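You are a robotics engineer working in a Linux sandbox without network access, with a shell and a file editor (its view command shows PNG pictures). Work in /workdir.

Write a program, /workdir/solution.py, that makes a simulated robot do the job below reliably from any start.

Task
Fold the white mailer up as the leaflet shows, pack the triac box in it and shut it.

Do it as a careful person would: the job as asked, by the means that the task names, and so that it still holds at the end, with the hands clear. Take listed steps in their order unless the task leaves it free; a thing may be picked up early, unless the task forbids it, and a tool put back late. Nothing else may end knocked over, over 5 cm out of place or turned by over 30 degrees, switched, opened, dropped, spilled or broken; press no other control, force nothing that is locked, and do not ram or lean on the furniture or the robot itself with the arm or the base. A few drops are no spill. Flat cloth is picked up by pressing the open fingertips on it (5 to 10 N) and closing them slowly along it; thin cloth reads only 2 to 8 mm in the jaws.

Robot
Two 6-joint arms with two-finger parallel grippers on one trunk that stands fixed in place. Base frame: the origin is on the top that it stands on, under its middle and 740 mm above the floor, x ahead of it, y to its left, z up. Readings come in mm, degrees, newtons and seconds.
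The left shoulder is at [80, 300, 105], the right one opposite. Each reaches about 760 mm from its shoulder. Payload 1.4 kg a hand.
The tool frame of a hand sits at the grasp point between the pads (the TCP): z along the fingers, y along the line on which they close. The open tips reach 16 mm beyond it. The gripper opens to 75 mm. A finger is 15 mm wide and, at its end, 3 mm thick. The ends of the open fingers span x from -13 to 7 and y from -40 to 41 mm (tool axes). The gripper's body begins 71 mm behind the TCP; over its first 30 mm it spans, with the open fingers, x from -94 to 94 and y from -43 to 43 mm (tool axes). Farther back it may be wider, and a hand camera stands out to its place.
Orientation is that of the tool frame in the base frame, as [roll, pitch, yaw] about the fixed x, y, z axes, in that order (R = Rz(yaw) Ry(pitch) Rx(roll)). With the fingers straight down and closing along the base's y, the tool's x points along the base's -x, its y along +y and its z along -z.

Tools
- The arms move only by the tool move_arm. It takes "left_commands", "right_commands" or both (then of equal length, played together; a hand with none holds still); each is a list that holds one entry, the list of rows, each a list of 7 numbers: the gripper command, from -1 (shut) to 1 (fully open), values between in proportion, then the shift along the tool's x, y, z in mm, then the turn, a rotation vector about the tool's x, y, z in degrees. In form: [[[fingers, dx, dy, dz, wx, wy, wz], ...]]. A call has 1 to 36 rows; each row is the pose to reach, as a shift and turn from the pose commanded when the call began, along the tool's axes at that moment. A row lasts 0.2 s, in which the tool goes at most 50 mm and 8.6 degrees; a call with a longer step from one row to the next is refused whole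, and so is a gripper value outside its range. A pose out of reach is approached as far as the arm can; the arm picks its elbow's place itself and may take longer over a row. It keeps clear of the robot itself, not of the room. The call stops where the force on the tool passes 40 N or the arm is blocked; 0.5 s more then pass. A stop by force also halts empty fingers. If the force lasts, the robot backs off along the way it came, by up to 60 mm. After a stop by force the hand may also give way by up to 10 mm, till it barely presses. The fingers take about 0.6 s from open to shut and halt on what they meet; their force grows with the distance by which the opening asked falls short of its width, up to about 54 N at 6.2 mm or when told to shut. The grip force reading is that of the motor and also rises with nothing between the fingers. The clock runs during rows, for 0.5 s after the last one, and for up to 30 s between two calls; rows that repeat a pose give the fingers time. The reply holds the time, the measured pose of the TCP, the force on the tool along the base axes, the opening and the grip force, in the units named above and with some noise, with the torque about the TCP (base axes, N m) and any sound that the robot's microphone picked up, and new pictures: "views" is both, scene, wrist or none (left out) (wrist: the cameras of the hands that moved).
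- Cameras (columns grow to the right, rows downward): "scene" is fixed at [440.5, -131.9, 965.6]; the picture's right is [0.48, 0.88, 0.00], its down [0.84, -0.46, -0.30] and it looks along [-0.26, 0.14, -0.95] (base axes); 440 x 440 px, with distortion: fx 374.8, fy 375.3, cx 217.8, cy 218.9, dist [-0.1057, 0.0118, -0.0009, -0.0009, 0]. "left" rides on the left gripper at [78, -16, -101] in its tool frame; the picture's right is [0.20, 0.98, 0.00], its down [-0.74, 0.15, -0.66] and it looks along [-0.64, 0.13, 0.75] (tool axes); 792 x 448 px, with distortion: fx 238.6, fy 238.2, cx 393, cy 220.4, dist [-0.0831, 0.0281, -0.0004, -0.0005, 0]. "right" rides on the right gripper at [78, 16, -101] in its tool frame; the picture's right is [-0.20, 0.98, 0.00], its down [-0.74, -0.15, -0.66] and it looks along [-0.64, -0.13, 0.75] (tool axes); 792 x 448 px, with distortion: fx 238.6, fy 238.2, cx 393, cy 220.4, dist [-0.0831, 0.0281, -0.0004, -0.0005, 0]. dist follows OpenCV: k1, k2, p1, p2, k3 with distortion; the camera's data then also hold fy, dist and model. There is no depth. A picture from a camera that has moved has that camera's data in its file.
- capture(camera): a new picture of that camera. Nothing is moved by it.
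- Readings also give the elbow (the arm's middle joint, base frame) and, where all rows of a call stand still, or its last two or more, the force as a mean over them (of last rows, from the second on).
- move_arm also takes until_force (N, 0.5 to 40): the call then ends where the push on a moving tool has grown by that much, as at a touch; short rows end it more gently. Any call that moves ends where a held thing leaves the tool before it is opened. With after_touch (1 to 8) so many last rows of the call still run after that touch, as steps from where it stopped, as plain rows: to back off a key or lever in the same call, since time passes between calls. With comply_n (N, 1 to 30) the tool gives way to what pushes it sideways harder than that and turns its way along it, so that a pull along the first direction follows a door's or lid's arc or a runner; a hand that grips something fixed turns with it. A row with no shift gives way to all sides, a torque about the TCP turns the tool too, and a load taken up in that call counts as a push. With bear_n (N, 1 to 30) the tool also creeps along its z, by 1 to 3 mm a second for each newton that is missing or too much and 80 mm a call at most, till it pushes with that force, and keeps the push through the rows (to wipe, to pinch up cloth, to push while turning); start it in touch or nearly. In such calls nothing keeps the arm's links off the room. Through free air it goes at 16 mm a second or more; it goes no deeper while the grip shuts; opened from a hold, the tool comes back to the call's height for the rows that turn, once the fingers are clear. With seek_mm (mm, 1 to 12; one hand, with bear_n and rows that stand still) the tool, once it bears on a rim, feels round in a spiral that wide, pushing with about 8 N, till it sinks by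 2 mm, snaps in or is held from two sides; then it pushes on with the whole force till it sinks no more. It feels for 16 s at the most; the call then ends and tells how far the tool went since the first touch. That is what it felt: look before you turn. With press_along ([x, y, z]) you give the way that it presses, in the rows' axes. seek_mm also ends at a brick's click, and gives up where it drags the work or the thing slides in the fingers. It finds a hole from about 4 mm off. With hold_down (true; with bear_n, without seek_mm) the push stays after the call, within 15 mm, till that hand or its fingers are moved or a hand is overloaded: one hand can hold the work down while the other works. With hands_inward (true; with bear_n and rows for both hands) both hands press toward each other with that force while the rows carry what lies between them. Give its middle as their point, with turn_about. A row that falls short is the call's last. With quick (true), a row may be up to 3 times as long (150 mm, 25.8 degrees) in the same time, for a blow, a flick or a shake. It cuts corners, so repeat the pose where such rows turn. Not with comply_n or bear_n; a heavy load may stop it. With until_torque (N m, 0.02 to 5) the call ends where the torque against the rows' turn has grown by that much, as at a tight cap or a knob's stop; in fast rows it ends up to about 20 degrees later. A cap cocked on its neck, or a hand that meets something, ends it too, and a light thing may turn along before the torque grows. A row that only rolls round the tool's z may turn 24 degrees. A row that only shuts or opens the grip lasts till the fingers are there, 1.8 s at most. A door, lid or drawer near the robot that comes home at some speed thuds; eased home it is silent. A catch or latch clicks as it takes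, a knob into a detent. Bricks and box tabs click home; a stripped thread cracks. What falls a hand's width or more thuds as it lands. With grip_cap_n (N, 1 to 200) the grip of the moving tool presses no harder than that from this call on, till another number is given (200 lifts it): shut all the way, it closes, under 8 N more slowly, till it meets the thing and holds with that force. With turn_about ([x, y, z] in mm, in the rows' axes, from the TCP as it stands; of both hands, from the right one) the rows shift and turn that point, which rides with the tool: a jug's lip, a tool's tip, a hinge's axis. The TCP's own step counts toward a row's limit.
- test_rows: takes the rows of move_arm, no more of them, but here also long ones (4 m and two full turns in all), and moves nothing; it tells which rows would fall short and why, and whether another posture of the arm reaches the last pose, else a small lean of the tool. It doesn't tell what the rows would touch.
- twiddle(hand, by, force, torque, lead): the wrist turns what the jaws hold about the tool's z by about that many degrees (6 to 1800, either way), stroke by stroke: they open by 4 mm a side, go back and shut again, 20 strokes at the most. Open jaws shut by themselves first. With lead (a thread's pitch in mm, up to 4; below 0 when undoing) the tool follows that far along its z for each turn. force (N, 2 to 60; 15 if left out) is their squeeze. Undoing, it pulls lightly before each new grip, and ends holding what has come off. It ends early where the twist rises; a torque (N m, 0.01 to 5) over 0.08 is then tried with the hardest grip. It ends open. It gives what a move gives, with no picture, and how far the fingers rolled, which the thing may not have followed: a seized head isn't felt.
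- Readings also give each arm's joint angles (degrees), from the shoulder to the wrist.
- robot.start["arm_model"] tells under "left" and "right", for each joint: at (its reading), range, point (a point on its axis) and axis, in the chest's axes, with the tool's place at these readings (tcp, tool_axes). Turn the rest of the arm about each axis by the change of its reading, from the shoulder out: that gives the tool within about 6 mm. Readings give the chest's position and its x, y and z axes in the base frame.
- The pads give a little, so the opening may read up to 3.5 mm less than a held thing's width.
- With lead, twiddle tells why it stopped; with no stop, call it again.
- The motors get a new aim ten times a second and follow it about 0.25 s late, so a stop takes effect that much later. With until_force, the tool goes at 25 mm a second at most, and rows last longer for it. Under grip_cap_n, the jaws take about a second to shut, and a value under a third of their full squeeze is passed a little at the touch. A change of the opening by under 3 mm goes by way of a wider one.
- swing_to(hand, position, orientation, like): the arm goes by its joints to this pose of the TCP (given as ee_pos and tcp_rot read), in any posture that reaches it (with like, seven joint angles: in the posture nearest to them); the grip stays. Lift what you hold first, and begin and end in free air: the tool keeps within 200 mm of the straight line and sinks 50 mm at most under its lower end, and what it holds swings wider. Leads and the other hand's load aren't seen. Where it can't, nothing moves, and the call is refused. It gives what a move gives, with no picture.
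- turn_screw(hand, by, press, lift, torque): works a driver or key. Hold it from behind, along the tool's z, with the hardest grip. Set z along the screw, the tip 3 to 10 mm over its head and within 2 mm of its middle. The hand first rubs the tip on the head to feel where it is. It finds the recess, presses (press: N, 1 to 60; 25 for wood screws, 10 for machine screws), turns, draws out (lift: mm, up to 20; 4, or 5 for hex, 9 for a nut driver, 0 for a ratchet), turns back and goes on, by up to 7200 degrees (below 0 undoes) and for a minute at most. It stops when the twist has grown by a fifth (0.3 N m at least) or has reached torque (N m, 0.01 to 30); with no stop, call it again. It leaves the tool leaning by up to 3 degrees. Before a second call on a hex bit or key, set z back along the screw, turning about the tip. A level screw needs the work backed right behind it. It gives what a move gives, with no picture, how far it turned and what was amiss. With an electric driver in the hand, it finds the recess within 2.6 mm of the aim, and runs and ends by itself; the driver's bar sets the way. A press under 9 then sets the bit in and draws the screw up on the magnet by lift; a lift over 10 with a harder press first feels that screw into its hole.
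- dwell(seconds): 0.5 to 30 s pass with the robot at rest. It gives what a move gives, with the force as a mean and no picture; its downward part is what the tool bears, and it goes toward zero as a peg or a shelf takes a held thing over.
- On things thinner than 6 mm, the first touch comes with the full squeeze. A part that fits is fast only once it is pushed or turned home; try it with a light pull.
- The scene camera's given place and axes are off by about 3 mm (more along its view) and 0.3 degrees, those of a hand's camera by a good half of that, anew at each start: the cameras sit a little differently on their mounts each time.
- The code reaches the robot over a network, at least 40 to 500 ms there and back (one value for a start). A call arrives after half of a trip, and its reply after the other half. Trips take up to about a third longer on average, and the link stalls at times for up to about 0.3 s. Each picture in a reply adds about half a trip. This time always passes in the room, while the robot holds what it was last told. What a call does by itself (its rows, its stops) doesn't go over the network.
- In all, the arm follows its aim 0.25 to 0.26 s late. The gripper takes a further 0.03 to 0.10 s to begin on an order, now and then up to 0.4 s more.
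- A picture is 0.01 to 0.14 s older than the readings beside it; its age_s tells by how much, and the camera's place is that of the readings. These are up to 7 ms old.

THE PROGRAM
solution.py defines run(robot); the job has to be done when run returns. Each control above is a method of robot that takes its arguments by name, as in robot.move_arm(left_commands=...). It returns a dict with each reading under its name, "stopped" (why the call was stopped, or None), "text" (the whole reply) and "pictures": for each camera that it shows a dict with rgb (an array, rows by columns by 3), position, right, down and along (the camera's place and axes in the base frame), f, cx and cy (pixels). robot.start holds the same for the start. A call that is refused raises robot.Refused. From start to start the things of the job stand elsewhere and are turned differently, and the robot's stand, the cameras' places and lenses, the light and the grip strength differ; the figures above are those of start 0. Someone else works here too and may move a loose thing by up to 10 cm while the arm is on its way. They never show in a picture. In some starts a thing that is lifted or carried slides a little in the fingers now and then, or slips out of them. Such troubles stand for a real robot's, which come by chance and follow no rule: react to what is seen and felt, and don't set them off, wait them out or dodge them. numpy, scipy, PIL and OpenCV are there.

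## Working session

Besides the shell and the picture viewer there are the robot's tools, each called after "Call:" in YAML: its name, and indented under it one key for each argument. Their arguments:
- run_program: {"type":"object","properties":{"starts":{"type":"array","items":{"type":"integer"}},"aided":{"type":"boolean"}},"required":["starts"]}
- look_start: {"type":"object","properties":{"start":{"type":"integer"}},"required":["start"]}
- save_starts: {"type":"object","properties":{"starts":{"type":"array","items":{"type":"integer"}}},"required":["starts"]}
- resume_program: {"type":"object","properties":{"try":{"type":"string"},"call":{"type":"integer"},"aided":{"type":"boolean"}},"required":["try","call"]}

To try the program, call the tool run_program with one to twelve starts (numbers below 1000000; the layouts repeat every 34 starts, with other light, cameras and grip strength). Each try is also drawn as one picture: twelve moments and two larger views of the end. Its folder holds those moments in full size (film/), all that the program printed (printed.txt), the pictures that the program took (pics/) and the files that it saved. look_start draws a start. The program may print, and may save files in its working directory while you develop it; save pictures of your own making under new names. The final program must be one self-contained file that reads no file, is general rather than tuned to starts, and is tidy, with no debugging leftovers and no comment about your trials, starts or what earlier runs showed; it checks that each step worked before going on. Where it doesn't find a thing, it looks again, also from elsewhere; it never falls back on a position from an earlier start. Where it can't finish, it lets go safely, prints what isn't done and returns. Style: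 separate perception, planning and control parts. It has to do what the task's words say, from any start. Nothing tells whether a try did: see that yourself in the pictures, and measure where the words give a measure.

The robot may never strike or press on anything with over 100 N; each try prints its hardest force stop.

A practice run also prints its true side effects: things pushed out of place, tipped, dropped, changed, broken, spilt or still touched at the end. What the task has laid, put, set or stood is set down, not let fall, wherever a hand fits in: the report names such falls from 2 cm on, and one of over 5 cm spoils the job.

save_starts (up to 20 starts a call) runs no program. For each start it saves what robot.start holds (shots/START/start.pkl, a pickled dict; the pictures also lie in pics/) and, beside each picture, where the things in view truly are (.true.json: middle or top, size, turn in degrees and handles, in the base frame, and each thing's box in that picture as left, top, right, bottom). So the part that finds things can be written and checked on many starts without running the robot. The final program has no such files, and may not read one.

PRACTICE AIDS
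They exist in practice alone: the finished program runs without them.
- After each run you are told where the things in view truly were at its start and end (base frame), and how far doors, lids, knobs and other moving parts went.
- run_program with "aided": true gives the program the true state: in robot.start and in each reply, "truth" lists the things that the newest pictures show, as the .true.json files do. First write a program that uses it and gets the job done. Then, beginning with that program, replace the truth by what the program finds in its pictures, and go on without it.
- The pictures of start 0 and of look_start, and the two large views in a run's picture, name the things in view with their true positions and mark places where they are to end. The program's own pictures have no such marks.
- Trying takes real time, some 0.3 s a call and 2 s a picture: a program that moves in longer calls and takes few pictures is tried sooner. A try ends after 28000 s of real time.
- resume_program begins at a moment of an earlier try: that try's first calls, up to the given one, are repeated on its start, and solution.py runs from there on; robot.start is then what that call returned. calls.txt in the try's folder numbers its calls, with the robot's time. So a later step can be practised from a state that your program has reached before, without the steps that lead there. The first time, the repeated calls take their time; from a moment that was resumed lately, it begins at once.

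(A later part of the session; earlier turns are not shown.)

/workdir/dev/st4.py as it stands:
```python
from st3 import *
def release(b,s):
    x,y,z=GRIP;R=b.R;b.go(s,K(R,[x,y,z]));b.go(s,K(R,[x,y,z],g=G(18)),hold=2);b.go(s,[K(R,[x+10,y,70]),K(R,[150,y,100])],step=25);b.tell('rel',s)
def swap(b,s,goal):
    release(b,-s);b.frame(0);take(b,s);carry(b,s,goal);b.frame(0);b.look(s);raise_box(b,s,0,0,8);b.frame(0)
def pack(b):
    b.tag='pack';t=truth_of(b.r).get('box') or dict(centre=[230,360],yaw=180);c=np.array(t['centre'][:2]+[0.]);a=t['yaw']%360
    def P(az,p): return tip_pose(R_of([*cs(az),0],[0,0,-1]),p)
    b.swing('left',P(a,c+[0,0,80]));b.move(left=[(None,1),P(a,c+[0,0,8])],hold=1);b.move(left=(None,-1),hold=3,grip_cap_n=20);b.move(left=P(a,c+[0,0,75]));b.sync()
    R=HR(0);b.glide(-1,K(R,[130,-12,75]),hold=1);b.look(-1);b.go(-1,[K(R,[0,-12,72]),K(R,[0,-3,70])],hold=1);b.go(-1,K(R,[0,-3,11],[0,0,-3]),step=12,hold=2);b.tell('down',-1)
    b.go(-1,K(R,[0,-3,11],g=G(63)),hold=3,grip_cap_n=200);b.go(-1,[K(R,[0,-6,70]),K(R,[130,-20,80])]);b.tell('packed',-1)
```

Call:
run_program:
  starts: [4,6,37,9,12,17]
  aided: true

```text
start 4: the program ran to its end; ended at 863 s after 356 calls; force stops 0; side effects: triac box on the floor; triac box was dropped, not set down; picture: runs/048_start4/film.png
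truly, at the start (base frame, mm): white mailer middle [194.0, -152.0, 2.0], turned 98.0 degrees; triac box middle [185.0, 144.0, 14.0], turned 69.0 degrees; white mailer inside top [190.0, -153.0, 3.0], turned 98.0 degrees; white mailer left front ear middle [283.0, -247.0, 2.0], turned to -0.0 degrees (shut 90.0, open 0.0); white mailer left inner wall middle [218.0, -317.0, 2.0], turned to 0.0 degrees (shut 90.0, open 0.0); white mailer left wall top middle [214.0, -290.0, 2.0], turned to -0.0 degrees (shut 90.0, open 0.0); white mailer left outer wall middle [210.0, -263.0, 2.0], turned to -0.0 degrees (shut 90.0, open 0.0); white mailer front wall middle [268.0, -141.0, 2.0], turned to 0.0 degrees (shut 90.0, open 0.0); white mailer left back ear middle [136.0, -269.0, 2.0], turned to 0.0 degrees (shut 90.0, open 0.0); white mailer right front ear middle [251.0, -35.0, 2.0], turned to -0.0 degrees (shut 90.0, open 0.0); white mailer back wall middle [119.0, -163.0, 2.0], turned to -0.0 degrees (shut 90.0, open 0.0); white mailer right outer wall middle [177.0, -41.0, 2.0], turned to -0.0 degrees (shut 90.0, open 0.0); white mailer left lid wing middle [59.0, -267.0, 2.0], turned to 0.0 degrees (shut 90.0, open 0.0); white mailer lid middle [46.0, -174.0, 2.0], turned to -0.0 degrees (shut 90.0, open 0.0); white mailer right back ear middle [105.0, -57.0, 2.0], turned to 0.0 degrees (shut 90.0, open 0.0)
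truly, at the end (base frame, mm): white mailer middle [155.0, -203.0, 2.0], turned -62.0 degrees; triac box middle [514.0, -342.0, -726.0], turned 144.0 degrees; white mailer inside top [158.0, -201.0, 3.0], turned -62.0 degrees; white mailer left lid wing middle [160.0, -94.0, 100.0], turned to -4.5 degrees (shut 90.0, open 0.0); white mailer right lid wing middle [247.0, -260.0, 100.0], turned to 0.9 degrees (shut 90.0, open 0.0); white mailer left wall top middle [115.0, -128.0, 50.0], turned to 81.1 degrees (shut 90.0, open 0.0); white mailer left outer wall middle [113.0, -125.0, 26.0], turned to 89.5 degrees (shut 90.0, open 0.0); white mailer left inner wall middle [116.0, -131.0, 27.0], turned to 97.9 degrees (shut 90.0, open 0.0); white mailer tuck flap middle [209.0, -175.0, 169.0], turned to -0.0 degrees (shut 90.0, open 0.0); white mailer right wall top middle [195.0, -278.0, 50.0], turned to 81.0 degrees (shut 90.0, open 0.0); white mailer lid middle [203.0, -177.0, 99.0], turned to -6.6 degrees (shut 90.0, open 0.0); white mailer right outer wall middle [196.0, -281.0, 26.0], turned to 89.5 degrees (shut 90.0, open 0.0); white mailer right inner wall middle [193.0, -275.0, 27.0], turned to 98.0 degrees (shut 90.0, open 0.0); white mailer front wall middle [108.0, -228.0, 25.0], turned to 87.7 degrees (shut 90.0, open 0.0); leaflet middle [-200.0, -66.0, 133.0], turned 85.0 degrees
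truly, parts that move: white mailer left front ear turns from 90 (shut) to 0 (open) degrees: -0 at the start, -27.7 to 153.2 on the way, 89.4 at the end; white mailer left inner wall turns from 90 (shut) to 0 (open) degrees: 0 at the start, 0 to 110.5 on the way, 97.9 at the end; white mailer left wall top turns from 90 (shut) to 0 (open) degrees: -0 at the start, -0 to 98.6 on the way, 81.1 at the end; white mailer left outer wall turns from 90 (shut) to 0 (open) degrees: -0 at the start, -0.3 to 90.6 on the way, 89.5 at the end; white mailer front wall turns from 90 (shut) to 0 (open) degrees: 0 at the start, 0 to 146 on the way, 87.7 at the end; white mailer left back ear turns from 90 (shut) to 0 (open) degrees: 0 at the start, -19.4 to 148.6 on the way, 89.4 at the end; white mailer right front ear turns from 90 (shut) to 0 (open) degrees: -0 at the start, -27.7 to 151.9 on the way, 89.4 at the end; white mailer back wall turns from 90 (shut) to 0 (open) degrees: -0 at the start, -0 to 144.7 on the way, 91.5 at the end
solution.py:523: RuntimeWarning: invalid value encountered in sqrt
  return dict(zip(HINGES, np.sqrt(np.diag(self.cov))[self.FOLDS]))

start 6: the program ran to its end; ended at 1118 s after 475 calls; force stops 0; side effects: none; picture: runs/048_start6/film.png
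truly, at the start (base frame, mm): white mailer middle [160.0, 140.0, 2.0], turned 98.0 degrees; triac box middle [127.0, 575.0, 14.0], turned -125.0 degrees; white mailer inside top [156.0, 140.0, 3.0], turned 98.0 degrees; white mailer right front ear middle [218.0, 257.0, 2.0], turned to -0.0 degrees (shut 90.0, open 0.0); white mailer front wall middle [235.0, 151.0, 2.0], turned to 0.0 degrees (shut 90.0, open 0.0); white mailer right outer wall middle [144.0, 251.0, 2.0], turned to -0.0 degrees (shut 90.0, open 0.0); white mailer right wall top middle [140.0, 278.0, 2.0], turned to 0.0 degrees (shut 90.0, open 0.0); white mailer right inner wall middle [136.0, 305.0, 2.0], turned to 0.0 degrees (shut 90.0, open 0.0); white mailer left front ear middle [249.0, 45.0, 2.0], turned to -0.0 degrees (shut 90.0, open 0.0); white mailer right back ear middle [71.0, 235.0, 2.0], turned to 0.0 degrees (shut 90.0, open 0.0); white mailer left outer wall middle [177.0, 29.0, 2.0], turned to -0.0 degrees (shut 90.0, open 0.0); white mailer left inner wall middle [185.0, -24.0, 2.0], turned to 0.0 degrees (shut 90.0, open 0.0); white mailer back wall middle [85.0, 129.0, 2.0], turned to -0.0 degrees (shut 90.0, open 0.0); white mailer left wall top middle [181.0, 2.0, 2.0], turned to -0.0 degrees (shut 90.0, open 0.0); scrap tray middle [55.0, -495.0, 13.0], turned 88.0 degrees; white mailer left back ear middle [103.0, 23.0, 2.0], turned to 0.0 degrees (shut 90.0, open 0.0)
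truly, at the end (base frame, mm): white mailer middle [328.0, 28.0, 2.0], turned -80.0 degrees; triac box middle [318.0, 40.0, 17.0], turned 104.0 degrees; white mailer inside top [332.0, 29.0, 3.0], turned -80.0 degrees; white mailer left wall top middle [314.0, 112.0, 50.0], turned to 83.6 degrees (shut 90.0, open 0.0); white mailer left lid wing middle [314.0, 101.0, 64.0], turned to 101.0 degrees (shut 90.0, open 0.0); white mailer left outer wall middle [313.0, 115.0, 26.0], turned to 89.4 degrees (shut 90.0, open 0.0); white mailer left inner wall middle [314.0, 108.0, 27.0], turned to 95.5 degrees (shut 90.0, open 0.0); white mailer right wall top middle [343.0, -56.0, 50.0], turned to 79.3 degrees (shut 90.0, open 0.0); white mailer right lid wing middle [340.0, -45.0, 64.0], turned to 100.6 degrees (shut 90.0, open 0.0); white mailer right outer wall middle [344.0, -59.0, 26.0], turned to 89.5 degrees (shut 90.0, open 0.0); white mailer right inner wall middle [343.0, -52.0, 28.0], turned to 99.7 degrees (shut 90.0, open 0.0); white mailer lid middle [337.0, 30.0, 77.0], turned to 54.5 degrees (shut 90.0, open 0.0); white mailer tuck flap middle [276.0, 19.0, 103.0], turned to 40.5 degrees (shut 90.0, open 0.0); white mailer back wall middle [379.0, 37.0, 26.0], turned to 91.6 degrees (shut 90.0, open 0.0); white mailer front wall middle [278.0, 19.0, 25.0], turned to 91.6 degrees (shut 90.0, open 0.0); scrap tray middle [55.0, -495.0, 13.0], turned 88.0 degrees
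truly, parts that move: white mailer right front ear turns from 90 (shut) to 0 (open) degrees: -0 at the start, -51.3 to 155.4 on the way, 89.5 at the end; white mailer front wall turns from 90 (shut) to 0 (open) degrees: 0 at the start, 0 to 152.5 on the way, 91.6 at the end; white mailer right outer wall turns from 90 (shut) to 0 (open) degrees: -0 at the start, -0.2 to 90.6 on the way, 89.5 at the end; white mailer right wall top turns from 90 (shut) to 0 (open) degrees: 0 at the start, 0 to 98.5 on the way, 79.3 at the end; white mailer right inner wall turns from 90 (shut) to 0 (open) degrees: 0 at the start, 0 to 119.6 on the way, 99.7 at the end; white mailer left front ear turns from 90 (shut) to 0 (open) degrees: -0 at the start, -49.2 to 153.8 on the way, 89.5 at the end; white mailer right back ear turns from 90 (shut) to 0 (open) degrees: 0 at the start, -30 to 149.9 on the way, 89.5 at the end; white mailer left outer wall turns from 90 (shut) to 0 (open) degrees: -0 at the start, -0.1 to 90.6 on the way, 89.4 at the end
solution.py:523: RuntimeWarning: invalid value encountered in sqrt
  return dict(zip(HINGES, np.sqrt(np.diag(self.cov))[self.FOLDS]))

start 37: the program ran to its end; ended at 537 s after 211 calls; force stops 0; side effects: none; picture: runs/048_start37/film.png
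truly, at the start (base frame, mm): white mailer middle [229.0, -225.0, 2.0], turned 88.0 degrees; triac box middle [169.0, 102.0, 14.0], turned -85.0 degrees; white mailer inside top [225.0, -225.0, 3.0], turned 88.0 degrees; white mailer left front ear middle [299.0, -335.0, 2.0], turned to -0.0 degrees (shut 90.0, open 0.0); white mailer front wall middle [305.0, -228.0, 2.0], turned to 0.0 degrees (shut 90.0, open 0.0); white mailer left outer wall middle [225.0, -337.0, 2.0], turned to -0.0 degrees (shut 90.0, open 0.0); white mailer left wall top middle [223.0, -365.0, 2.0], turned to -0.0 degrees (shut 90.0, open 0.0); white mailer right front ear middle [308.0, -121.0, 2.0], turned to -0.0 degrees (shut 90.0, open 0.0); white mailer left inner wall middle [222.0, -391.0, 2.0], turned to 0.0 degrees (shut 90.0, open 0.0); white mailer right outer wall middle [234.0, -113.0, 2.0], turned to -0.0 degrees (shut 90.0, open 0.0); white mailer left back ear middle [151.0, -329.0, 2.0], turned to 0.0 degrees (shut 90.0, open 0.0); white mailer back wall middle [154.0, -222.0, 2.0], turned to -0.0 degrees (shut 90.0, open 0.0); white mailer right wall top middle [235.0, -85.0, 2.0], turned to 0.0 degrees (shut 90.0, open 0.0); white mailer right inner wall middle [237.0, -59.0, 2.0], turned to 0.0 degrees (shut 90.0, open 0.0); white mailer right back ear middle [160.0, -115.0, 2.0], turned to 0.0 degrees (shut 90.0, open 0.0); white mailer left lid wing middle [75.0, -313.0, 2.0], turned to 0.0 degrees (shut 90.0, open 0.0)
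truly, at the end (base frame, mm): white mailer middle [229.0, -225.0, 2.0], turned 88.0 degrees; triac box middle [220.0, 353.0, 14.0], turned 1.0 degrees; white mailer inside top [225.0, -225.0, 3.0], turned 88.0 degrees; white mailer front wall middle [305.0, -228.0, 2.0], turned to 0.0 degrees (shut 90.0, open 0.0); white mailer left front ear middle [299.0, -335.0, 2.0], turned to -0.0 degrees (shut 90.0, open 0.0); white mailer left outer wall middle [225.0, -337.0, 2.0], turned to -0.0 degrees (shut 90.0, open 0.0); white mailer left wall top middle [223.0, -365.0, 2.0], turned to -0.0 degrees (shut 90.0, open 0.0); white mailer right front ear middle [308.0, -121.0, 2.0], turned to -0.0 degrees (shut 90.0, open 0.0); white mailer left inner wall middle [222.0, -391.0, 2.0], turned to 0.0 degrees (shut 90.0, open 0.0); white mailer back wall middle [154.0, -222.0, 2.0], turned to -0.0 degrees (shut 90.0, open 0.0); white mailer left back ear middle [151.0, -329.0, 2.0], turned to 0.0 degrees (shut 90.0, open 0.0); white mailer right outer wall middle [234.0, -113.0, 2.0], turned to -0.0 degrees (shut 90.0, open 0.0); white mailer right wall top middle [235.0, -85.0, 2.0], turned to 0.0 degrees (shut 90.0, open 0.0); white mailer right back ear middle [160.0, -115.0, 2.0], turned to 0.0 degrees (shut 90.0, open 0.0); white mailer right inner wall middle [237.0, -59.0, 2.0], turned to 0.0 degrees (shut 90.0, open 0.0); white mailer lid middle [80.0, -219.0, 2.0], turned to -0.0 degrees (shut 90.0, open 0.0)
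truly, parts that move: white mailer left front ear turns from 90 (shut) to 0 (open) degrees: -0 at the start, -0 to -0 on the way, -0 at the end; white mailer front wall turns from 90 (shut) to 0 (open) degrees: 0 at the start, 0 to 0 on the way, 0 at the end; white mailer left outer wall turns from 90 (shut) to 0 (open) degrees: -0 at the start, -0 to -0 on the way, -0 at the end; white mailer left wall top turns from 90 (shut) to 0 (open) degrees: -0 at the start, -0 to -0 on the way, -0 at the end; white mailer right front ear turns from 90 (shut) to 0 (open) degrees: -0 at the start, -0 to -0 on the way, -0 at the end; white mailer left inner wall turns from 90 (shut) to 0 (open) degrees: 0 at the start, 0 to 0 on the way, 0 at the end; white mailer right outer wall turns from 90 (shut) to 0 (open) degrees: -0 at the start, -0 to -0 on the way, -0 at the end; white mailer left back ear turns from 90 (shut) to 0 (open) degrees: 0 at the start, 0 to 0 on the way, 0 at the end

start 9: the program ran to its end; ended at 1094 s after 452 calls; force stops 0; side effects: mailer on the floor; picture: runs/048_start9/film.png
truly, at the start (base frame, mm): white mailer middle [154.0, 21.0, 2.0], turned 85.0 degrees; triac box middle [44.0, 480.0, 14.0], turned -67.0 degrees; white mailer inside top [150.0, 21.0, 3.0], turned 85.0 degrees; white mailer right front ear middle [237.0, 121.0, 2.0], turned to -0.0 degrees (shut 90.0, open 0.0); white mailer right inner wall middle [168.0, 186.0, 2.0], turned to 0.0 degrees (shut 90.0, open 0.0); white mailer right wall top middle [166.0, 160.0, 2.0], turned to 0.0 degrees (shut 90.0, open 0.0); white mailer left front ear middle [219.0, -92.0, 2.0], turned to -0.0 degrees (shut 90.0, open 0.0); white mailer right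 outer wall middle [164.0, 133.0, 2.0], turned to -0.0 degrees (shut 90.0, open 0.0); white mailer left inner wall middle [140.0, -145.0, 2.0], turned to 0.0 degrees (shut 90.0, open 0.0); white mailer left wall top middle [142.0, -119.0, 2.0], turned to -0.0 degrees (shut 90.0, open 0.0); white mailer front wall middle [229.0, 14.0, 2.0], turned to 0.0 degrees (shut 90.0, open 0.0); white mailer left outer wall middle [145.0, -92.0, 2.0], turned to -0.0 degrees (shut 90.0, open 0.0); white mailer right back ear middle [89.0, 133.0, 2.0], turned to 0.0 degrees (shut 90.0, open 0.0); white mailer left back ear middle [71.0, -80.0, 2.0], turned to 0.0 degrees (shut 90.0, open 0.0); white mailer back wall middle [79.0, 27.0, 2.0], turned to -0.0 degrees (shut 90.0, open 0.0); white mailer right lid wing middle [12.0, 127.0, 2.0], turned to 0.0 degrees (shut 90.0, open 0.0)
truly, at the end (base frame, mm): white mailer middle [696.0, 77.0, -738.0], turned 6.0 degrees; triac box middle [287.0, 44.0, 14.0], turned 97.0 degrees; white mailer inside top [696.0, 81.0, -737.0], turned 6.0 degrees
truly, parts that move: white mailer right front ear turns from 90 (shut) to 0 (open) degrees: -0 at the start, -27.9 to 153 on the way, 89.4 at the end; white mailer right inner wall turns from 90 (shut) to 0 (open) degrees: 0 at the start, 0 to 113.8 on the way, 98.2 at the end; white mailer right wall top turns from 90 (shut) to 0 (open) degrees: 0 at the start, 0 to 98.1 on the way, 80.8 at the end; white mailer left front ear turns from 90 (shut) to 0 (open) degrees: -0 at the start, -27.9 to 156.4 on the way, 89.4 at the end; white mailer right outer wall turns from 90 (shut) to 0 (open) degrees: -0 at the start, -0 to 90.6 on the way, 89.5 at the end; white mailer left inner wall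 turns from 90 (shut) to 0 (open) degrees: 0 at the start, 0 to 109.8 on the way, 98.4 at the end; white mailer left wall top turns from 90 (shut) to 0 (open) degrees: -0 at the start, -0 to 98.4 on the way, 80.6 at the end; white mailer front wall turns from 90 (shut) to 0 (open) degrees: 0 at the start, 0 to 146.5 on the way, 90.2 at the end
solution.py:523: RuntimeWarning: invalid value encountered in sqrt
  return dict(zip(HINGES, np.sqrt(np.diag(self.cov))[self.FOLDS]))

start 12: the program ran to its end; ended at 968 s after 425 calls; force stops 0; side effects: none; picture: runs/048_start12/film.png
truly, at the start (base frame, mm): white mailer middle [182.0, -173.0, 2.0], turned 98.0 degrees; triac box middle [217.0, 145.0, 14.0], turned 67.0 degrees; white mailer inside top [178.0, -173.0, 3.0], turned 98.0 degrees; white mailer left front ear middle [270.0, -268.0, 2.0], turned to -0.0 degrees (shut 90.0, open 0.0); white mailer front wall middle [256.0, -162.0, 2.0], turned to 0.0 degrees (shut 90.0, open 0.0); white mailer left wall top middle [201.0, -311.0, 2.0], turned to -0.0 degrees (shut 90.0, open 0.0); white mailer left inner wall middle [205.0, -337.0, 2.0], turned to 0.0 degrees (shut 90.0, open 0.0); white mailer left outer wall middle [197.0, -284.0, 2.0], turned to -0.0 degrees (shut 90.0, open 0.0); white mailer left back ear middle [123.0, -289.0, 2.0], turned to 0.0 degrees (shut 90.0, open 0.0); white mailer right front ear middle [240.0, -56.0, 2.0], turned to -0.0 degrees (shut 90.0, open 0.0); white mailer back wall middle [107.0, -183.0, 2.0], turned to -0.0 degrees (shut 90.0, open 0.0); white mailer right outer wall middle [166.0, -61.0, 2.0], turned to -0.0 degrees (shut 90.0, open 0.0); white mailer right wall top middle [162.0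, -34.0, 2.0], turned to 0.0 degrees (shut 90.0, open 0.0); white mailer right inner wall middle [158.0, -8.0, 2.0], turned to 0.0 degrees (shut 90.0, open 0.0); white mailer lid middle [34.0, -193.0, 2.0], turned to -0.0 degrees (shut 90.0, open 0.0); white mailer right lid wing middle [19.0, -100.0, 2.0], turned to 0.0 degrees (shut 90.0, open 0.0)
truly, at the end (base frame, mm): white mailer middle [129.0, -141.0, 49.0], turned -17.0 degrees; triac box middle [236.0, 52.0, 14.0], turned 91.0 degrees; white mailer inside top [130.0, -138.0, 46.0], turned -17.0 degrees; white mailer right outer wall middle [220.0, -144.0, 58.0], turned to 89.5 degrees (shut 90.0, open 0.0); white mailer right inner wall middle [214.0, -141.0, 58.0], turned to 99.3 degrees (shut 90.0, open 0.0); white mailer right wall top middle [224.0, -121.0, 66.0], turned to 79.7 degrees (shut 90.0, open 0.0); white mailer front wall middle [130.0, -137.0, 105.0], turned to 90.4 degrees (shut 90.0, open 0.0); white mailer right lid wing middle [251.0, -59.0, 25.0], turned to 0.0 degrees (shut 90.0, open 0.0); white mailer back wall middle [140.0, -102.0, 10.0], turned to 91.4 degrees (shut 90.0, open 0.0); white mailer tuck flap middle [181.0, 34.0, 32.0], turned to -1.1 degrees (shut 90.0, open 0.0); white mailer lid middle [161.0, -33.0, 24.0], turned to -16.2 degrees (shut 90.0, open 0.0); white mailer left lid wing middle [71.0, -5.0, 23.0], turned to -4.9 degrees (shut 90.0, open 0.0)
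truly, parts that move: white mailer left front ear turns from 90 (shut) to 0 (open) degrees: -0 at the start, -47.8 to 155.2 on the way, 89.4 at the end; white mailer front wall turns from 90 (shut) to 0 (open) degrees: 0 at the start, 0 to 152.9 on the way, 90.4 at the end; white mailer left wall top turns from 90 (shut) to 0 (open) degrees: -0 at the start, -0 to 98.5 on the way, 79.8 at the end; white mailer left inner wall turns from 90 (shut) to 0 (open) degrees: 0 at the start, 0 to 117.6 on the way, 99.2 at the end; white mailer left outer wall turns from 90 (shut) to 0 (open) degrees: -0 at the start, -0.2 to 90.6 on the way, 89.5 at the end; white mailer left back ear turns from 90 (shut) to 0 (open) degrees: 0 at the start, -30 to 150.9 on the way, 89.5 at the end; white mailer right front ear turns from 90 (shut) to 0 (open) degrees: -0 at the start, -53 to 153 on the way, 89.4 at the end; white mailer back wall turns from 90 (shut) to 0 (open) degrees: -0 at the start, -0 to 148.7 on the way, 91.4 at the end
solution.py:523: RuntimeWarning: invalid value encountered in sqrt
  return dict(zip(HINGES, np.sqrt(np.diag(self.cov))[self.FOLDS]))

start 17: the program ran to its end; ended at 1012 s after 405 calls; force stops 0; side effects: mailer on the floor; picture: runs/048_start17/film.png
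truly, at the start (base frame, mm): white mailer middle [148.0, -144.0, 2.0], turned 89.0 degrees; triac box middle [250.0, 208.0, 14.0], turned 39.0 degrees; white mailer inside top [144.0, -144.0, 3.0], turned 89.0 degrees; white mailer left front ear middle [220.0, -252.0, 2.0], turned to -0.0 degrees (shut 90.0, open 0.0); white mailer front wall middle [223.0, -145.0, 2.0], turned to 0.0 degrees (shut 90.0, open 0.0); white mailer left wall top middle [145.0, -284.0, 2.0], turned to -0.0 degrees (shut 90.0, open 0.0); white mailer left inner wall middle [145.0, -310.0, 2.0], turned to 0.0 degrees (shut 90.0, open 0.0); white mailer left outer wall middle [146.0, -256.0, 2.0], turned to -0.0 degrees (shut 90.0, open 0.0); white mailer right front ear middle [224.0, -38.0, 2.0], turned to -0.0 degrees (shut 90.0, open 0.0); white mailer left back ear middle [72.0, -249.0, 2.0], turned to 0.0 degrees (shut 90.0, open 0.0); white mailer back wall middle [72.0, -142.0, 2.0], turned to -0.0 degrees (shut 90.0, open 0.0); white mailer right inner wall middle [152.0, 23.0, 2.0], turned to 0.0 degrees (shut 90.0, open 0.0); white mailer right outer wall middle [150.0, -31.0, 2.0], turned to -0.0 degrees (shut 90.0, open 0.0); white mailer right wall top middle [151.0, -4.0, 2.0], turned to 0.0 degrees (shut 90.0, open 0.0); white mailer left lid wing middle [-5.0, -235.0, 2.0], turned to 0.0 degrees (shut 90.0, open 0.0); white mailer right back ear middle [76.0, -35.0, 2.0], turned to 0.0 degrees (shut 90.0, open 0.0)
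truly, at the end (base frame, mm): white mailer middle [637.0, -93.0, -687.0], turned -36.0 degrees; triac box middle [312.0, 53.0, 14.0], turned 104.0 degrees; white mailer inside top [638.0, -92.0, -691.0], turned -36.0 degrees
truly, parts that move: white mailer left front ear turns from 90 (shut) to 0 (open) degrees: -0 at the start, -34.3 to 152.6 on the way, 89.8 at the end; white mailer front wall turns from 90 (shut) to 0 (open) degrees: 0 at the start, 0 to 148.1 on the way, 82.3 at the end; white mailer left wall top turns from 90 (shut) to 0 (open) degrees: -0 at the start, -0 to 98.7 on the way, 80.7 at the end; white mailer left inner wall turns from 90 (shut) to 0 (open) degrees: 0 at the start, 0 to 111.1 on the way, 98.3 at the end; white mailer left outer wall turns from 90 (shut) to 0 (open) degrees: -0 at the start, -0.3 to 90.6 on the way, 89.5 at the end; white mailer right front ear turns from 90 (shut) to 0 (open) degrees: -0 at the start, -34.3 to 151.9 on the way, 89.8 at the end; white mailer left back ear turns from 90 (shut) to 0 (open) degrees: 0 at the start, -23.8 to 150.5 on the way, 89.4 at the end; white mailer back wall turns from 90 (shut) to 0 (open) degrees: -0 at the start, -0 to 146.3 on the way, 90.3 at the end
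solution.py:523: RuntimeWarning: invalid value encountered in sqrt
  return dict(zip(HINGES, np.sqrt(np.diag(self.cov))[self.FOLDS]))
```

```bash
cd /workdir && ./o | cut -c1-230
```

```text
06:42
== 048_start12
0#0  @182,-173,98 t0
1#21  edge 299.0
2#35  @244,33,-179 t0
3#44  L1 lw2 B89 lbe-14 rbe-14
4#84  F92 lfe-26 rfe-29
5#118  F89 @239,-39,-90 t0 lfe93 lbe90 B89 lw1
6#167  ro2 @237,-42,-91 t4 B87 F90 lfe89 lo90 !#199 heard: click lt80 li100
7#208  @234,48,-89 t0 rfe91 rbe91
8#251  @231,51,-89 t2 rfe89 rbe89 ro90 !#281 heard: click rt80 ri100
9#288  L-16 lw-4 B92 @158,-158,-75 t0
10#305  NO#307 NO#307 NO#308 NO#308 NO#310 NO#310 NO#311 NO#311 L-16 NO#316 NO#316 NO#317 NO#317 T-1 NO#330 NO#330 NO#331 NO#331 NO#333 NO#333 NO#336 NO#336 NO#338 NO#338 NO#340 NO#340 @174,-178,-15 t70
11#340  NO#342 NO#342 NO#343 NO#343 NO#346 NO#346 NO#347 NO#347 NO#352 NO#352 NO#353 NO#353 NO#366 NO#366 NO#367 NO#367 NO#369 NO#369 NO#371 NO#371 NO#373 NO#373 NO#375 NO#375 @141,-139,-15 t69
12#375  NO#377 NO#377 NO#378 NO#378 NO#383 NO#383 @139,-147,-15 t69
Setback at 'bend the tuck flap': the flap is not in the hand
 !#388 stopped in row 2 (left hand): the arm was blocked (forearm on so @139,-147,-15 t69
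The left hand could not be drawn back: stopped in row 2 (left hand): the arm was blocked (forearm on something outside); the commanded pose is now the measured one
 NO#396 NO#396 NO#397 NO#399 NO#400 NO#402 NO#403 NO#405 NO#406 NO#410 NO#411 NO#414 NO#415 NO#417 NO#418 @129,-141,-17 t69
Setback at 'bend the tuck flap': the mailer is not to be seen
Not done: bend the tuck flap
end #425 06:38 err 10,-3,-2,-21,14,20 -7,-4,0,-3,6,-9
== 048_start17
0#0  @148,-144,89 t0
1#20  edge 335.0
2#37  @295,45,-177 t0
3#46  L1 lw2 B87 lbe-10 rbe-10 @292,51,-176 t0
4#87  F88 lfe-17 rfe-17
5#120  @263,-41,-89 t0 lfe91 F90 lbe90 B87 lw2
6#174  B85 @260,-45,-90 t4 F91 lo90 ro1 lfe89 lbe89 !#204 heard: click lt81 li99
7#213  @259,50,-89 t0 rfe91 rbe89 B92 L1 rw1
8#262  @257,51,-88 t3 ro90 rw0 rbe91 ri101 !#291 heard: click rt80
9#303  lw2 @245,-123,-84 t0
10#320  NO#322 (#322 d179) F83 NO#331 NO#331 NO#332 NO#332 L-1 lw26 @246,-133,-91 t0 (#345 d12)
Setback at 'bend the left wing': the left wing stands at 24 degrees
 !#354 right out of reach,  NO#374 NO#374 NO#375 NO#375 lw34 @255,-145,-103 t0 NO#388 ri100 NO#388 NO#389 NO#391 NO#391
Setback at 'bend the left wing': the left wing stands at 32 degrees
 !#403 right out of reach,  !#405 heard: thud, thud
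Not done: bend the left wing
end #405 06:39 err 12,-7,5,7,12,18 -18,3,6,40,-8,-6
== 048_start37
0#0  @229,-225,88 t0
1#20  edge 395.0
2#37  !#39 left out of reach, :  !#41 left out of reach, :  NO#47 NO#47 !#51 left out of reach, :  !#53 left out of reach, :  NO#59 NO#59 !#63 left out of reach, :  !#65 left out of reach, :  NO#71 NO#71 !#75 left out of reach, : 
Setback at 'slide the mailer to the table's edge': the blank does not follow the finger
 !#123 left out of reach, : !#125 left out of reach, : NO#131 NO#131 !#135 left out of reach, : !#137 left out of reach, : NO#143 NO#143 !#147 left out of reach, : !#149 left out of reach, : NO#155 NO#155 !#159 left out of reach, 
Setback at 'slide the mailer to the table's edge': the blank does not follow the finger
Not done: slide the mailer to the table's edge
end #199 06:17 err 14,-1,12,-34,16,35 3,11,-12,15,35,-50
== 048_start4
0#0  @194,-152,98 t0
1#19  edge 293.0
2#33  @248,40,-177 t0
3#42  L1 lw2 B86 lbe-7 rbe-7 @245,53,-176 t0 (#82 d16)
4#83  F87 lfe-13 rfe-13
5#114  NO#116 NO#116 @244,-41,-88 t0 F89 lfe92 lbe88 B86
6#164  ro2 @244,-46,-89 t4 F90 lbe91 B86 lfe89 lo89 !#190 heard: click lt81 li99
7#197  @238,46,-88 t0 rfe91 ro1 rbe90 B91 L1 rw1
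8#246  @234,47,-88 t3 ro91 rbe90 !#272 heard: click rt81 ri99
9#279  !#295 heard: thud L-11 lw-7 @168,-161,-73 t0
10#296  NO#298 NO#298 NO#299 NO#301 NO#301 !#303 right out of reach,  !#306 right out of reach,  @167,-161,-73 t12 !#309 stopped in row 4 (left hand): the arm was blocked (forearm on so
Setback at 'bend the left wing': stopped in row 4 (left hand): the arm was blocked (forearm on something outside); the commanded pose is now the measured one
 !#312 stopped in row 3 (left hand): the arm was blocked (forearm on so @167,-162,-73 t7
The left hand could not be drawn back: stopped in row 3 (left hand): the arm was blocked (forearm on something outside); the commanded pose is now the measured one
 F88 (#320 d47) !#328 right out of reach,  !#331 right out of reach,  L-5 lw-4 @155,-204,-63 t0 !#344 stopped in row 4 (left hand): the arm was blocked (forearm on so
Setback at 'bend the left wing': stopped in row 4 (left hand): the arm was blocked (forearm on something outside); the commanded pose is now the measured one
 !#347 stopped in row 3 (left hand): the arm was blocked (forearm on so
The left hand could not be drawn back: stopped in row 3 (left hand): the arm was blocked (forearm on something outside); the commanded pose is now the measured one
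Not done: bend the left wing
end #354 06:33 err 23,-7,0,-11,26,1 -16,-1,10,27,2,34
== 048_start6
0#0  @160,140,98 t0
1#19  edge 339.0
2#35  @292,37,-178 t0
3#44  L1 lw2 B89 lbe-14 rbe-14
4#84  F91 lfe-25 rfe-26
5#117  @257,-45,-91 t0 lfe92 lbe90 F90 B89 lw1
6#165  ro2 @254,-50,-91 t3 F91 B87 lo91 lfe90 lbe90 !#197 heard: click lt81 li99
7#204  @252,45,-90 t0 rfe93 rbe90
8#251  @249,48,-89 t3 ro90 rfe90 !#281 heard: click rt80 ri101
9#288  @250,35,-92 t0
10#305  B83 L0 lw101
11#332  B82 rw101 L-2
12#356  !#359 left out of reach, : B86 @293,35,-92 t2 L1 T46 !#371 left out of reach, : NO#372 (#372 d45)
13#379  !#380 left out of reach, : B92 @310,25,-91 t0 NO#412 NO#412 NO#413 L53 NO#413 (#415 d20) T44 NO#417 NO#417
Setback at 'shut the lid': the lid stands at 56 degrees
 NO#436 NO#436 lt83 li96 @328,28,-80 t0 B92 T40 L54 NO#460 NO#460 NO#461 NO#461 NO#463 NO#463 NO#465 (#465 d30)
Setback at 'shut the lid': the lid stands at 54 degrees
Not done: shut the lid
end #475 06:41 err 4,2,-1,10,21,2 0,-3,3,5,2,1
== 048_start9
0#0  @154,21,85 t0
1#20  edge 293.0
2#40  @245,36,-178 t0
3#49  L1 lw2 B88 lbe-12 rbe-12 @242,44,-177 t0 (#89 d12)
4#90  F88 lfe-13 rfe-13 @242,41,-178 t0
5#146  @239,-45,-90 t1 F89 lfe94 lbe88 B88 lw1
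6#193  ro2 @236,-48,-91 t4 B86 F90 lfe91 lbe89 lo90 !#219 heard: click lt81 li100
7#226  @235,43,-91 t1 rfe91 ro1 rbe88
8#277  @231,47,-90 t2 rbe90 ro91 rfe90 !#307 heard: click rt81 ri99
9#314  lw1 @212,-170,-64 t86
10#332  NO#334 NO#334 NO#335 NO#335 NO#337 NO#337 NO#338 NO#338 B88 !#341 heard: thud, thud NO#343 @696,77,6 t0 NO#343 NO#344 NO#344 NO#357 NO#357 NO#358 NO#358 NO#360 NO#360 NO#363 NO#363 NO#365 NO#365 NO#368 NO#368
11#368  NO#370 NO#370 NO#371 NO#371 NO#374 NO#374 NO#375 NO#375 NO#380 NO#380 NO#381 NO#381 NO#394 NO#394 NO#395 NO#395 NO#397 NO#397 NO#399 NO#399 NO#401 NO#401 NO#403 NO#403
12#403  NO#405 NO#405 NO#406 NO#406 NO#411 NO#411
Setback at 'bend the tuck flap': the flap is not in the hand
 NO#424 NO#424 NO#425 NO#427 NO#428 NO#430 NO#431 NO#433 NO#434 NO#437 NO#438 NO#441 NO#442 NO#444 NO#445
Setback at 'bend the tuck flap': the mailer is not to be seen
Not done: bend the tuck flap
end #452 06:40 err -4,-7,8,-2,9,7 -5,0,6,0,-15,10
```

```bash
cd /workdir && for s in 4 17 9 12 6; do ./o 48 start$s 9 | sed -n '/^9#/,/^10#/p' | cut -c1-150 | grep -v '^10#'; done; ls runs/048_start17 runs/048_start17/film
```

```text
9#279 
 move#280 L 39,-49,27 e2,-3,1 F2,-2,1 w2
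 rele#282 L 42,-48,74 e0,-2,-2 F1,1,-1 w20
 #284 L ok 86/87/0 d4 e-6,-1,-2 lt+9 li-8 rt+9 ri-8
 #289 triac L 230,350,0 224,349,14,-179
 pick#290 L 305,-3,10 e2,0,1 F0,0,1 w74
 pack#292 L 176,-1,17 e1,2,-1 F0,1,-1 w51 @224,13,-84 t0
 pack#293 L 7,-1,76 e7,1,16 F1,0,6 w51 @223,-121,-86 t1
 pack#294 L 1,59,57 e1,61,45 F8,6,16 w52 L-25 lw-22
  !#295 heard: thud
 pack#295 L -5,9,20 e-5,11,8 F0,0,1 w63 L-11 lw-7 @179,-158,-71 t36
 pack#296 L 129,-17,86 e-1,3,1 F-1,0,0 w63 @168,-161,-73 t0
9#303 
 move#304 L 38,-51,26 e1,-1,0 F2,-1,-1 w2
 rele#306 L 43,-51,74 e1,-1,-2 F0,0,-1 w19
 #308 L ok 90/87/1 d3 e-11,-2,-2 lt+9 li-8 rt+11 ri-10
 #313 triac L 233,349,0 237,351,14,-180
 pick#314 L 301,-14,11 e1,0,2 F0,0,1 w75
 pack#316 L 175,-3,17 e0,0,-1 F1,2,0 w52 @249,16,-83 t0
 pack#317 L 2,-3,75 e2,-1,15 F3,-2,4 w52 @250,-120,-83 t1
 pack#318 L -3,51,58 e-3,53,46 F10,5,17 w52 lw-2 @253,-120,-83 t19
 pack#319 L -7,50,53 e-7,52,41 F6,5,12 w63 @249,-123,-84 t23
 pack#320 L 130,-17,86 e0,3,1 F-1,3,1 w62 lw2 @245,-123,-84 t0
9#314 
 move#315 L 40,-50,26 e2,-3,0 F0,-1,2 w2 @233,44,-90 t0
 rele#317 L 44,-48,73 e1,-1,-3 F-1,-1,0 w19
 #319 L ok 101/69/0 d2 e-4,3,0 lbe-11 lt+9 li-9 rt+9 ri-8
 #324 triac L 38,481,114 44,480,14,-67
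 pick#325 L 432,-195,9 e1,0,0 F-1,-1,0 w74
 pack#328 L 175,-3,17 e0,0,-1 F1,0,-1 w51 @218,7,-83 t0
 pack#329 L 4,-2,74 e4,0,14 F4,-1,5 w51 @211,-129,-82 t1
 pack#330 L 4,52,55 e4,54,43 F9,7,17 w51 lw0 @213,-130,-82 t20
 pack#331 L -4,10,27 e-4,12,15 F0,-1,4 w62 @183,-184,-65 t44
 pack#332 L 130,-20,85 e0,0,0 F0,1,0 w62 lw1 @212,-170,-64 t86
9#288 
 move#289 L 38,-52,27 e1,-3,1 F1,-1,1 w2 @230,49,-89 t0
 rele#291 L 44,-51,70 e2,-2,-6 F0,0,-1 w19
 #293 L ok 107/79/0 d3 e6,-2,-1 lt+10 li-9 rt+10 ri-9
 #298 triac L 232,351,0 221,350,14,-180
 pick#299 L 303,-3,10 e-1,2,1 F0,0,1 w75
 pack#301 L 174,-2,18 e-1,1,0 F0,0,-1 w52 @217,12,-83 t0
 pack#302 L 5,1,75 e5,3,15 F3,0,6 w52 @215,-123,-84 t1
 pack#303 L -5,10,12 e-5,12,0 F-1,0,2 w52 L-16 lw-4 @166,-158,-72 t37
 pack#304 L -1,4,12 e-1,6,0 F1,0,0 w62 @166,-158,-71 t39
 pack#305 L 128,-17,87 e-2,3,2 F-2,0,1 w62 B92 @158,-158,-75 t0
9#288 
 move#289 L 39,-51,27 e0,-2,1 F1,0,0 w3
 rele#291 L 42,-50,73 e-2,-2,-3 F0,-1,-1 w19
 #293 L ok 109/84/0 d1 e-6,1,-1 lt+9 li-8 rt+11 ri-10
 #298 triac L 118,583,54 127,575,14,-125
 pick#299 L 535,-127,10 e0,-2,1 F0,0,0 w74
 pack#301 L 174,-4,17 e-1,-1,-1 F0,1,0 w51 @250,35,-92 t0
 pack#302 L -2,-5,61 e-2,-3,1 F0,0,0 w51
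 pack#303 L -1,-6,10 e-1,-4,-2 F0,0,1 w51
 pack#304 L -2,-4,11 e-2,-2,-1 F-1,1,-1 w63
 pack#305 L 128,-18,85 e-2,2,0 F0,1,1 w63
runs/048_start17:
calls.txt
ck00.pkl
ck01.pkl
ck02.pkl
ck03.pkl
ck04.pkl
ck05.pkl
ck06.pkl
ck07.pkl
ck08.pkl
ck09.pkl
ck10.pkl
film
film.png
ops.pkl
out.txt
pics
printed.txt
replies.txt
solution.py
views

runs/048_start17/film:
00_0s.png
01_41s.png
02_79s.png
03_125s.png
04_182s.png
05_276s.png
06_356s.png
07_498s.png
08_691s.png
09_851s.png
10_951s.png
11_1012s.png
```

```bash
cd /workdir && ./o 48 start6 10,12,13 | sed -n '/^10#/,/^Setback/p' | cut -c1-150
```

```text
10#305 
 #307 L ok 105/83/0 d7 e-4,9,1 lt+9 li-8 rt+11 ri-10
 #309 R ok 108/77/0 d6 e-4,6,1 lt+9 li-8 rt+11 ri-10
 stea#310 R 24,-10,44 e-1,-2,2 F-1,0,1 w0
 stea#311 R 31,-12,37 e6,-4,4 F2,-1,19 w0
 #314 L ok 70/63/0 d3 e-4,4,0 lt+9 li-8 rt+11 ri-10
 bend#315 L 104,68,87 e-1,0,0 F0,1,0 w50
 bend#316 L 101,36,86 e-2,-4,-1 F1,2,1 w50 B92 L6 lw28
 bend#317 L 92,22,86 e-3,-5,0 F1,1,0 w50 lw59
 bend#318 L 77,21,90 e-5,-5,2 F2,-2,-1 w50 L-1 lw88
 bend#319 L 63,29,93 e-4,-1,4 F2,-2,0 w50 B88 L-4 lw116
 bend#320 L 58,46,93 e-1,5,5 F2,0,1 w26 B83 lw136
 bend#321 L 53,51,90 e0,-1,3 F3,-1,1 w4 L7 lw172
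 bend#323 L 81,27,89 e-1,-2,0 F0,-1,0 w50 L0 lw101
 bend#324 L 140,27,99 e-2,-2,0 F-3,-2,-2 w50
 unst#325 R 141,-20,118 e1,0,-2 F-1,1,0 w0
 #327 L ok 107/80/0 d2 e-5,3,0 lt+9 li-8 rt+11 ri-10
 #329 L ok 176/74/0 d3 e-6,2,-1 lt+9 li-8 rt+11 ri-10
 #332 L ok 192/86/0 d1 e-6,2,-1 lt+9 li-8 rt+11 ri-10
11#332  B82 rw101 L-2
12#356 
 #358 L ok 102/77/0 d0 e-5,2,0 lt+9 li-8 rt+11 ri-10
  !#359 left hand out of reach, : row 4 (row 4: the arm would meet the other arm; short by 14.0 mm and 3.0 degrees)
 stea#359 L 94,-37,103 e69,-29,61 F1,-1,1 w0
 stea#360 L 180,-117,72 e155,-109,39 F0,0,0 w0
 bend#361 R 139,50,171 e-1,0,1 F-1,-1,0 w50
 bend#362 R 80,83,205 e1,-1,3 F1,-1,-2 w50
 #363 R ok 99/76/0 d0 e-5,1,0 lt+9 li-8 rt+11 ri-10
 bend#364 R 45,76,175 e0,-2,3 F1,0,0 w50
 bend#366 R 51,86,148 e6,8,8 F0,-1,2 w2 L3 T90 @296,32,-93 t1
 bend#368 R 47,72,167 e2,4,5 F1,-1,0 w2 B86 L5 T45 @293,35,-92 t2
 bend#369 R 45,70,166 e0,2,4 F0,0,0 w24 L1
 bend#370 R 81,45,188 e-1,1,2 F-1,1,1 w24 T46
  !#371 left hand out of reach, : row 11 (row 11: joint 4 at its end (1 is at the shoulder); short by 11.0 mm and 2.0 degrees)
 unst#371 L 135,-31,182 e-5,-11,62 F1,-2,-2 w0
 #372 L NO 20/17/41 e-49,2,1 L-8 T+15? lt+9 li-8 rt+11 ri-10
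 #372 L? ok 65/51/0 d45 e-6,18,1 T+18 lt+9 li-8 rt+11 ri-10
 #374 R ok 103/48/1 d7 e-8,12,0 T+18 lt+9 rt+11 ri-10
 #377 R ok 95/49/1 d6 e-8,10,0 T+18 lt+9 li-8 rt+11
 #379 R ok 96/50/0 d4 e-7,8,0 T+17 lt+9 li-8 rt+11 ri-10
13#379 
  !#380 left hand out of reach, : row 2 (row 2: joint 4 at its end (1 is at the shoulder); short by 22.0 mm and 1.0 degrees)
 #382 L ok 71/62/2 d6 e-6,8,-1 T+18 lt+9 li-8 rt+11
 #384 L ok 116/46/5 d1 e-5,7,-1 T+17 lt+9 li-8 rt+11
 pres#385 L 86,-14,60 e1,0,2 F0,-1,0 w0
 pres#386 L 91,-18,43 e6,-4,-8 F0,0,1 w0
 pres#387 L 110,-29,12 e25,-15,-39 F0,1,0 w0
 shut#388 R 111,0,200 e1,0,0 F-1,1,1 w34
 shut#389 R 33,49,189 e-2,-1,0 F1,-1,-1 w34
 #390 R ok 48/57/0 d0 e-6,7,-1 T+17 lt+9 li-8 rt+11
 tuck#391 R -25,48,175 e0,-2,1 F1,-1,-2 w34
 tuck#392 R -27,21,158 e-2,3,0 F1,0,1 w35 B92 L11 T52
 tuck#393 R -26,9,152 e-1,4,3 F0,1,3 w35 L18 T58
 tuck#394 R -26,-8,142 e-1,0,4 F-1,1,3 w34 L29 T60
 tuck#395 R -25,-25,126 e0,-7,2 F-2,-1,4 w35 L41 T64
 tuck#396 R -22,-19,103 e3,6,-8 F-3,-1,4 w35 L60 T52 @309,31,-93 t0
 tuck#397 R -22,-23,96 e3,6,-3 F-1,0,2 w35 L64
 tuck#398 R -23,-28,89 e2,5,-2 F-1,1,2 w34 L69
 tuck#399 R -22,-31,82 e3,5,-2 F-1,1,2 w34 L73
 tuck#400 R -22,-36,73 e3,2,-3 F-1,-1,2 w34 L76
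 tuck#401 R -21,-38,65 e4,2,-1 F-1,-1,2 w34 L80
 tuck#402 R -22,-39,59 e3,4,0 F2,-1,0 w34 L83
 tuck#403 R -22,-41,55 e3,4,5 F-1,0,2 w34
 shut#404 R -22,-28,62 e3,-2,-3 F1,0,3 w44 L85 T49
 shut#405 R -23,-28,62 e2,0,10 F1,-1,10 w44 T33
 shut#406 R -25,-28,63 e0,0,11 F1,-1,16 w44 L86 T26
 shut#408 R -26,-25,81 e-1,3,-1 F1,0,0 w44 L74 T40
 shut#409 R 148,-19,127 e-2,1,-3 F0,-1,0 w44 @310,25,-91 t0
 shut#410 L 155,-15,106 e1,-1,-2 F0,-1,-1 w0
 #412 R NO 22/26/20 e-23,17,-2 T+48 lt+9 li-8 rt+11 ri-10
 #412 R? NO 0/0/0 e-23,17,-2 T+48 lt+9 li-8 rt+11 ri-10
 #413 S NO 24/39/6 e-23,17,-2 L+37? T+48 lt+9 li-8 rt+11 ri-10 | L53
 #413 S? NO 5/12/24 e-23,17,-2 L+37? T+48 lt+9 li-8 rt+11 ri-10
 #415 R ok 154/74/0 d20 e-15,10,-1 T+43 lt+9 li-8 rt+11 ri-10 | T44
 #417 R NO 106/79/23 e-15,10,-1 T+43 lt+9 li-8 rt+11 ri-10
 #417 R? NO 0/0/0 e-15,10,-1 T+43 lt+9 li-8 rt+11 ri-10
 #420 R ok 111/57/6 d6 e-13,7,0 T+43 lt+9 rt+11 ri-10
Setback at 'shut the lid': the lid stands at 56 degrees
```

```bash
cd /workdir && cat dev/st5.py | head -120; ls dev
```

```text
from st4 import *
def steady(b,s):
    b.tag='steady';R=HR(36,26)
    b.glide(s,K(R,[110,-40,110],g=-1),hold=1);b.look(s);b.go(s,[K(R,[25,-8,70]),K(R,[25,-8,40])],step=20);b.go(s,K(R,[25,-8,33],[0,0,-16]),hold=1,step=12);b.tell('steady',s)
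def unsteady(b,s):
    R=HR(36,26);b.go(s,[K(R,[25,-8,38]),K(R,[30,-15,70]),K(R,[130,-40,100])],step=20)
def wing(b,s,dwell=5):
    b.tag='wing';u,v=38,28
    def key(a,f,w=50,off=0,g=None):
        yaw=np.interp(a,[30,90],[22,0]);off+=9*np.tan(np.radians(max(0,yaw+10-a)));lid=np.interp(a,[0,10,50,100],[0,1,1,0])*(f>0)
        p,n=on(b,s,'w',dict(w=a,L=L0+3*lid,B=B0+(91-B0)*lid),[76.7+v-4*(a>140),99.6+u,-1.2-off])
        return K(Rz(-yaw)@HR(65),p,f*n,g=G(w) if g is None else g,tip=[-7,w/2+1.2,16],ang={own(s,'w'):a} if f else None)
    L0,B0=b.ang['L'],b.ang['B'];k=key(0,0,off=12);b.glide(s,K(k['R'],k['p']+[40,0,0],g=k['g'],tip=k['tip']),hold=1);b.look(s);L0,B0=b.ang['L'],b.ang['B']
    b.go(s,[key(0,0,off=12),key(0,0,off=3)],step=15)
    for A,f in (((10,25),3.6),((40,55),4.4),((70,85),4.4),((100,115),4.4)):
        b.go(s,[key(a,f) for a in A],step=10,hold=1);b.tell('w%d'%A[-1],s)
    b.go(s,[key(130,3.5,36),key(145,2,26)],step=10,hold=1);b.tell('w145',s)
    b.go(s,key(175,0,8,g=-1),hold=4,grip_cap_n=15);b.tell('pinch',s);b.snap((200,30));b.wait(dwell);b.tell('dwell',s)
    b.go(s,[key(150,0,28),key(120,0,45),key(90,0,50,2)],step=10,grip_cap_n=200);k=key(90,0,50,2);b.go(s,K(k['R'],k['p']+[60,0,10],tip=k['tip'],ang={own(s,'w'):100}));b.tell('free',s)
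def flap(b,s,top=112,dwell=4):
    b.tag='flap';L0,B0=b.ang['L'],b.ang['B']
    def key(a,g=None,back=0):
        L=L0+(-20-L0)*np.clip((a-30)/(top-30),0,1);p,n=on(b,s,'T',dict(T=a,L=L,B=B0),[45,199+25,1.5]);R=Rx(a+L+B0-90)@HR(48)
        return K(R,p-back*R[:,2],[0,3*np.clip((a-62)/20,0,1),0],g=g,ang=dict(T=a,L=L) if not back else None)
    b.go(s,K(HR(60,10),[140,50,170],g=G(50)));b.go(s,key(0,G(50),45),hold=1);b.look(s);L0,B0=b.ang['L'],b.ang['B']
    b.go(s,key(0),hold=1,step=15);b.go(s,key(0,-1),hold=3);b.tell('grip',s)
    b.go(s,[key(a) for a in np.linspace(0,top,9)[1:]],hold=1);b.tell('roll',s);b.snap((200,30));b.wait(dwell)
    b.go(s,[key(a) for a in np.linspace(top,62,4)[1:]]);b.go(s,key(62,G(24)),hold=2);b.go(s,key(62,None,50));b.tell('free',s)
def wall_press(b,s,f=16):
    b.tag='press';R=JR(38,5);tip=[0,-2.3,16]
    b.go(s,K(R,[110,-14,85],g=-1,tip=tip),hold=1);b.look(s);b.go(s,K(R,[84.5,-14,58],tip=tip),hold=1);b.go(s,K(R,[84.5,-14,51],[-1,0,-4],tip=tip),hold=1,step=8);b.tell('touch',s)
    b.go(s,K(R,[84.5,-14,51],[-.2*f,0,-f],tip=tip),hold=1,step=8);b.tell('press',s)
def tuck(b,s,d=26,X=-25,ML=130,w=35):
    b.tag='tuck';B0=b.ang['B'];L0=b.ang['L'];T0=b.ang['T'];tip=[5,w/2,16]
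    def key(L,T,mt=0,ml=0,off=0,extra=(0,0),B=91.5):
        p,n=on(b,s,'T',dict(T=T,L=L,B=B),[X,199+d,-off]);_,m=on(b,s,'L',dict(L=L,B=B),[0,0,0]);t=np.cross(n,[1,0,0]);N=mt/d;rest=ml-N*(99.4*cs(T)[0]+d)
        r=unit((p-[0,50.3,49.6])*[0,1,1])
        return K(Rx(max(L-33,-5))@HR(40),p,N*n+(rest/85*m if rest>0 else rest/99*t)-extra[0]*r+extra[1]*np.cross([1,0,0],r),g=G(w),tip=tip,ang=dict(L=L,T=T,B=B) if mt else None)
    def pol(p): return np.array([np.hypot(p[1]-50.3,p[2]-49.6),np.degrees(np.arctan2(50.3-p[1],p[2]-49.6))])
    k=key(L0,T0,off=12,B=B0);b.go(s,[K(HR(45,30),[110,0,200],g=G(w)),K(k['R'],k['p']+[60,0,15],tip=tip)],hold=1);b.look(s)
    b.go(s,k,hold=1);b.go(s,key(L0+5,T0+5,40,100),hold=1,step=8);b.tell('touch',s)
    ex=np.zeros(2)
    for L,T in ((10,76),(18,86),(26,96),(34,106),(41,113),(47,116),(52,117),(57,117),(63,116),(68,114),(73,110)):
        k=key(L,T,40+1.2*(T-T0),ML,extra=ex);b.go(s,k,hold=1,step=10);b.tell('L%dT%d'%(L,T),s)
        if L==41: b.look(s)
        if not b.dry: e=pol(at(b,s))-pol(k['p']);ex=np.clip(ex+e*[.25,-.15],[-2,-2],[7,2]);b.say('     ',e,ex)
        if L in(26,52,73): b.snap((90*s+180,10))
    def lid(L,l,w,f): p,m=on(b,s,'L',dict(L=L,B=91.5),[X,99.6+78,0]);return K(Rx(l)@HR(40),p,f*m,g=G(w),tip=[5,-w/2,16],ang=dict(L=L,T=90+(90-L)*.7))
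    b.go(s,[lid(74,25,w,2.5),lid(76,8,w+4,2.5),lid(78,0,44,3)],hold=1,step=8,turn=5);b.tell('turn',s);b.snap((90*s+180,10))
    b.go(s,[lid(84,0,44,4),lid(88,0,44,7)],hold=1,step=8);b.tell('shut',s);b.go(s,lid(88,0,44,13),hold=1,step=8);b.tell('press',s);b.snap((90*s+180,10));b.wait(10)
    k=lid(88,0,44,0);b.go(s,[k,K(k['R'],k['p']+[0,0,30],tip=k['tip'])],hold=1,step=10);b.tell('off',s);b.wait(5);b.tell('wait',s)
__pycache__
base.py
build.py
cal_008_start0_left.pkl
cal_008_start0_right.pkl
cal_008_start33_left.pkl
cal_008_start33_right.pkl
calib1.pkl
calib1.py
calib2.py
dry.py
dry2.py
ed.py
env.py
env_S.pkl
geo.py
harness.py
hist.py
key.py
kin.py
lay.py
model.py
mosaic.py
mot.py
portrait.py
rect.py
rig.py
rp.py
show.py
snaps.py
sol_lid_aided.py
st0.py
st1.py
st2.py
st3.py
st4.py
st5.py
t_scene.py
t_triac.py
t_wall.py
track.py
```

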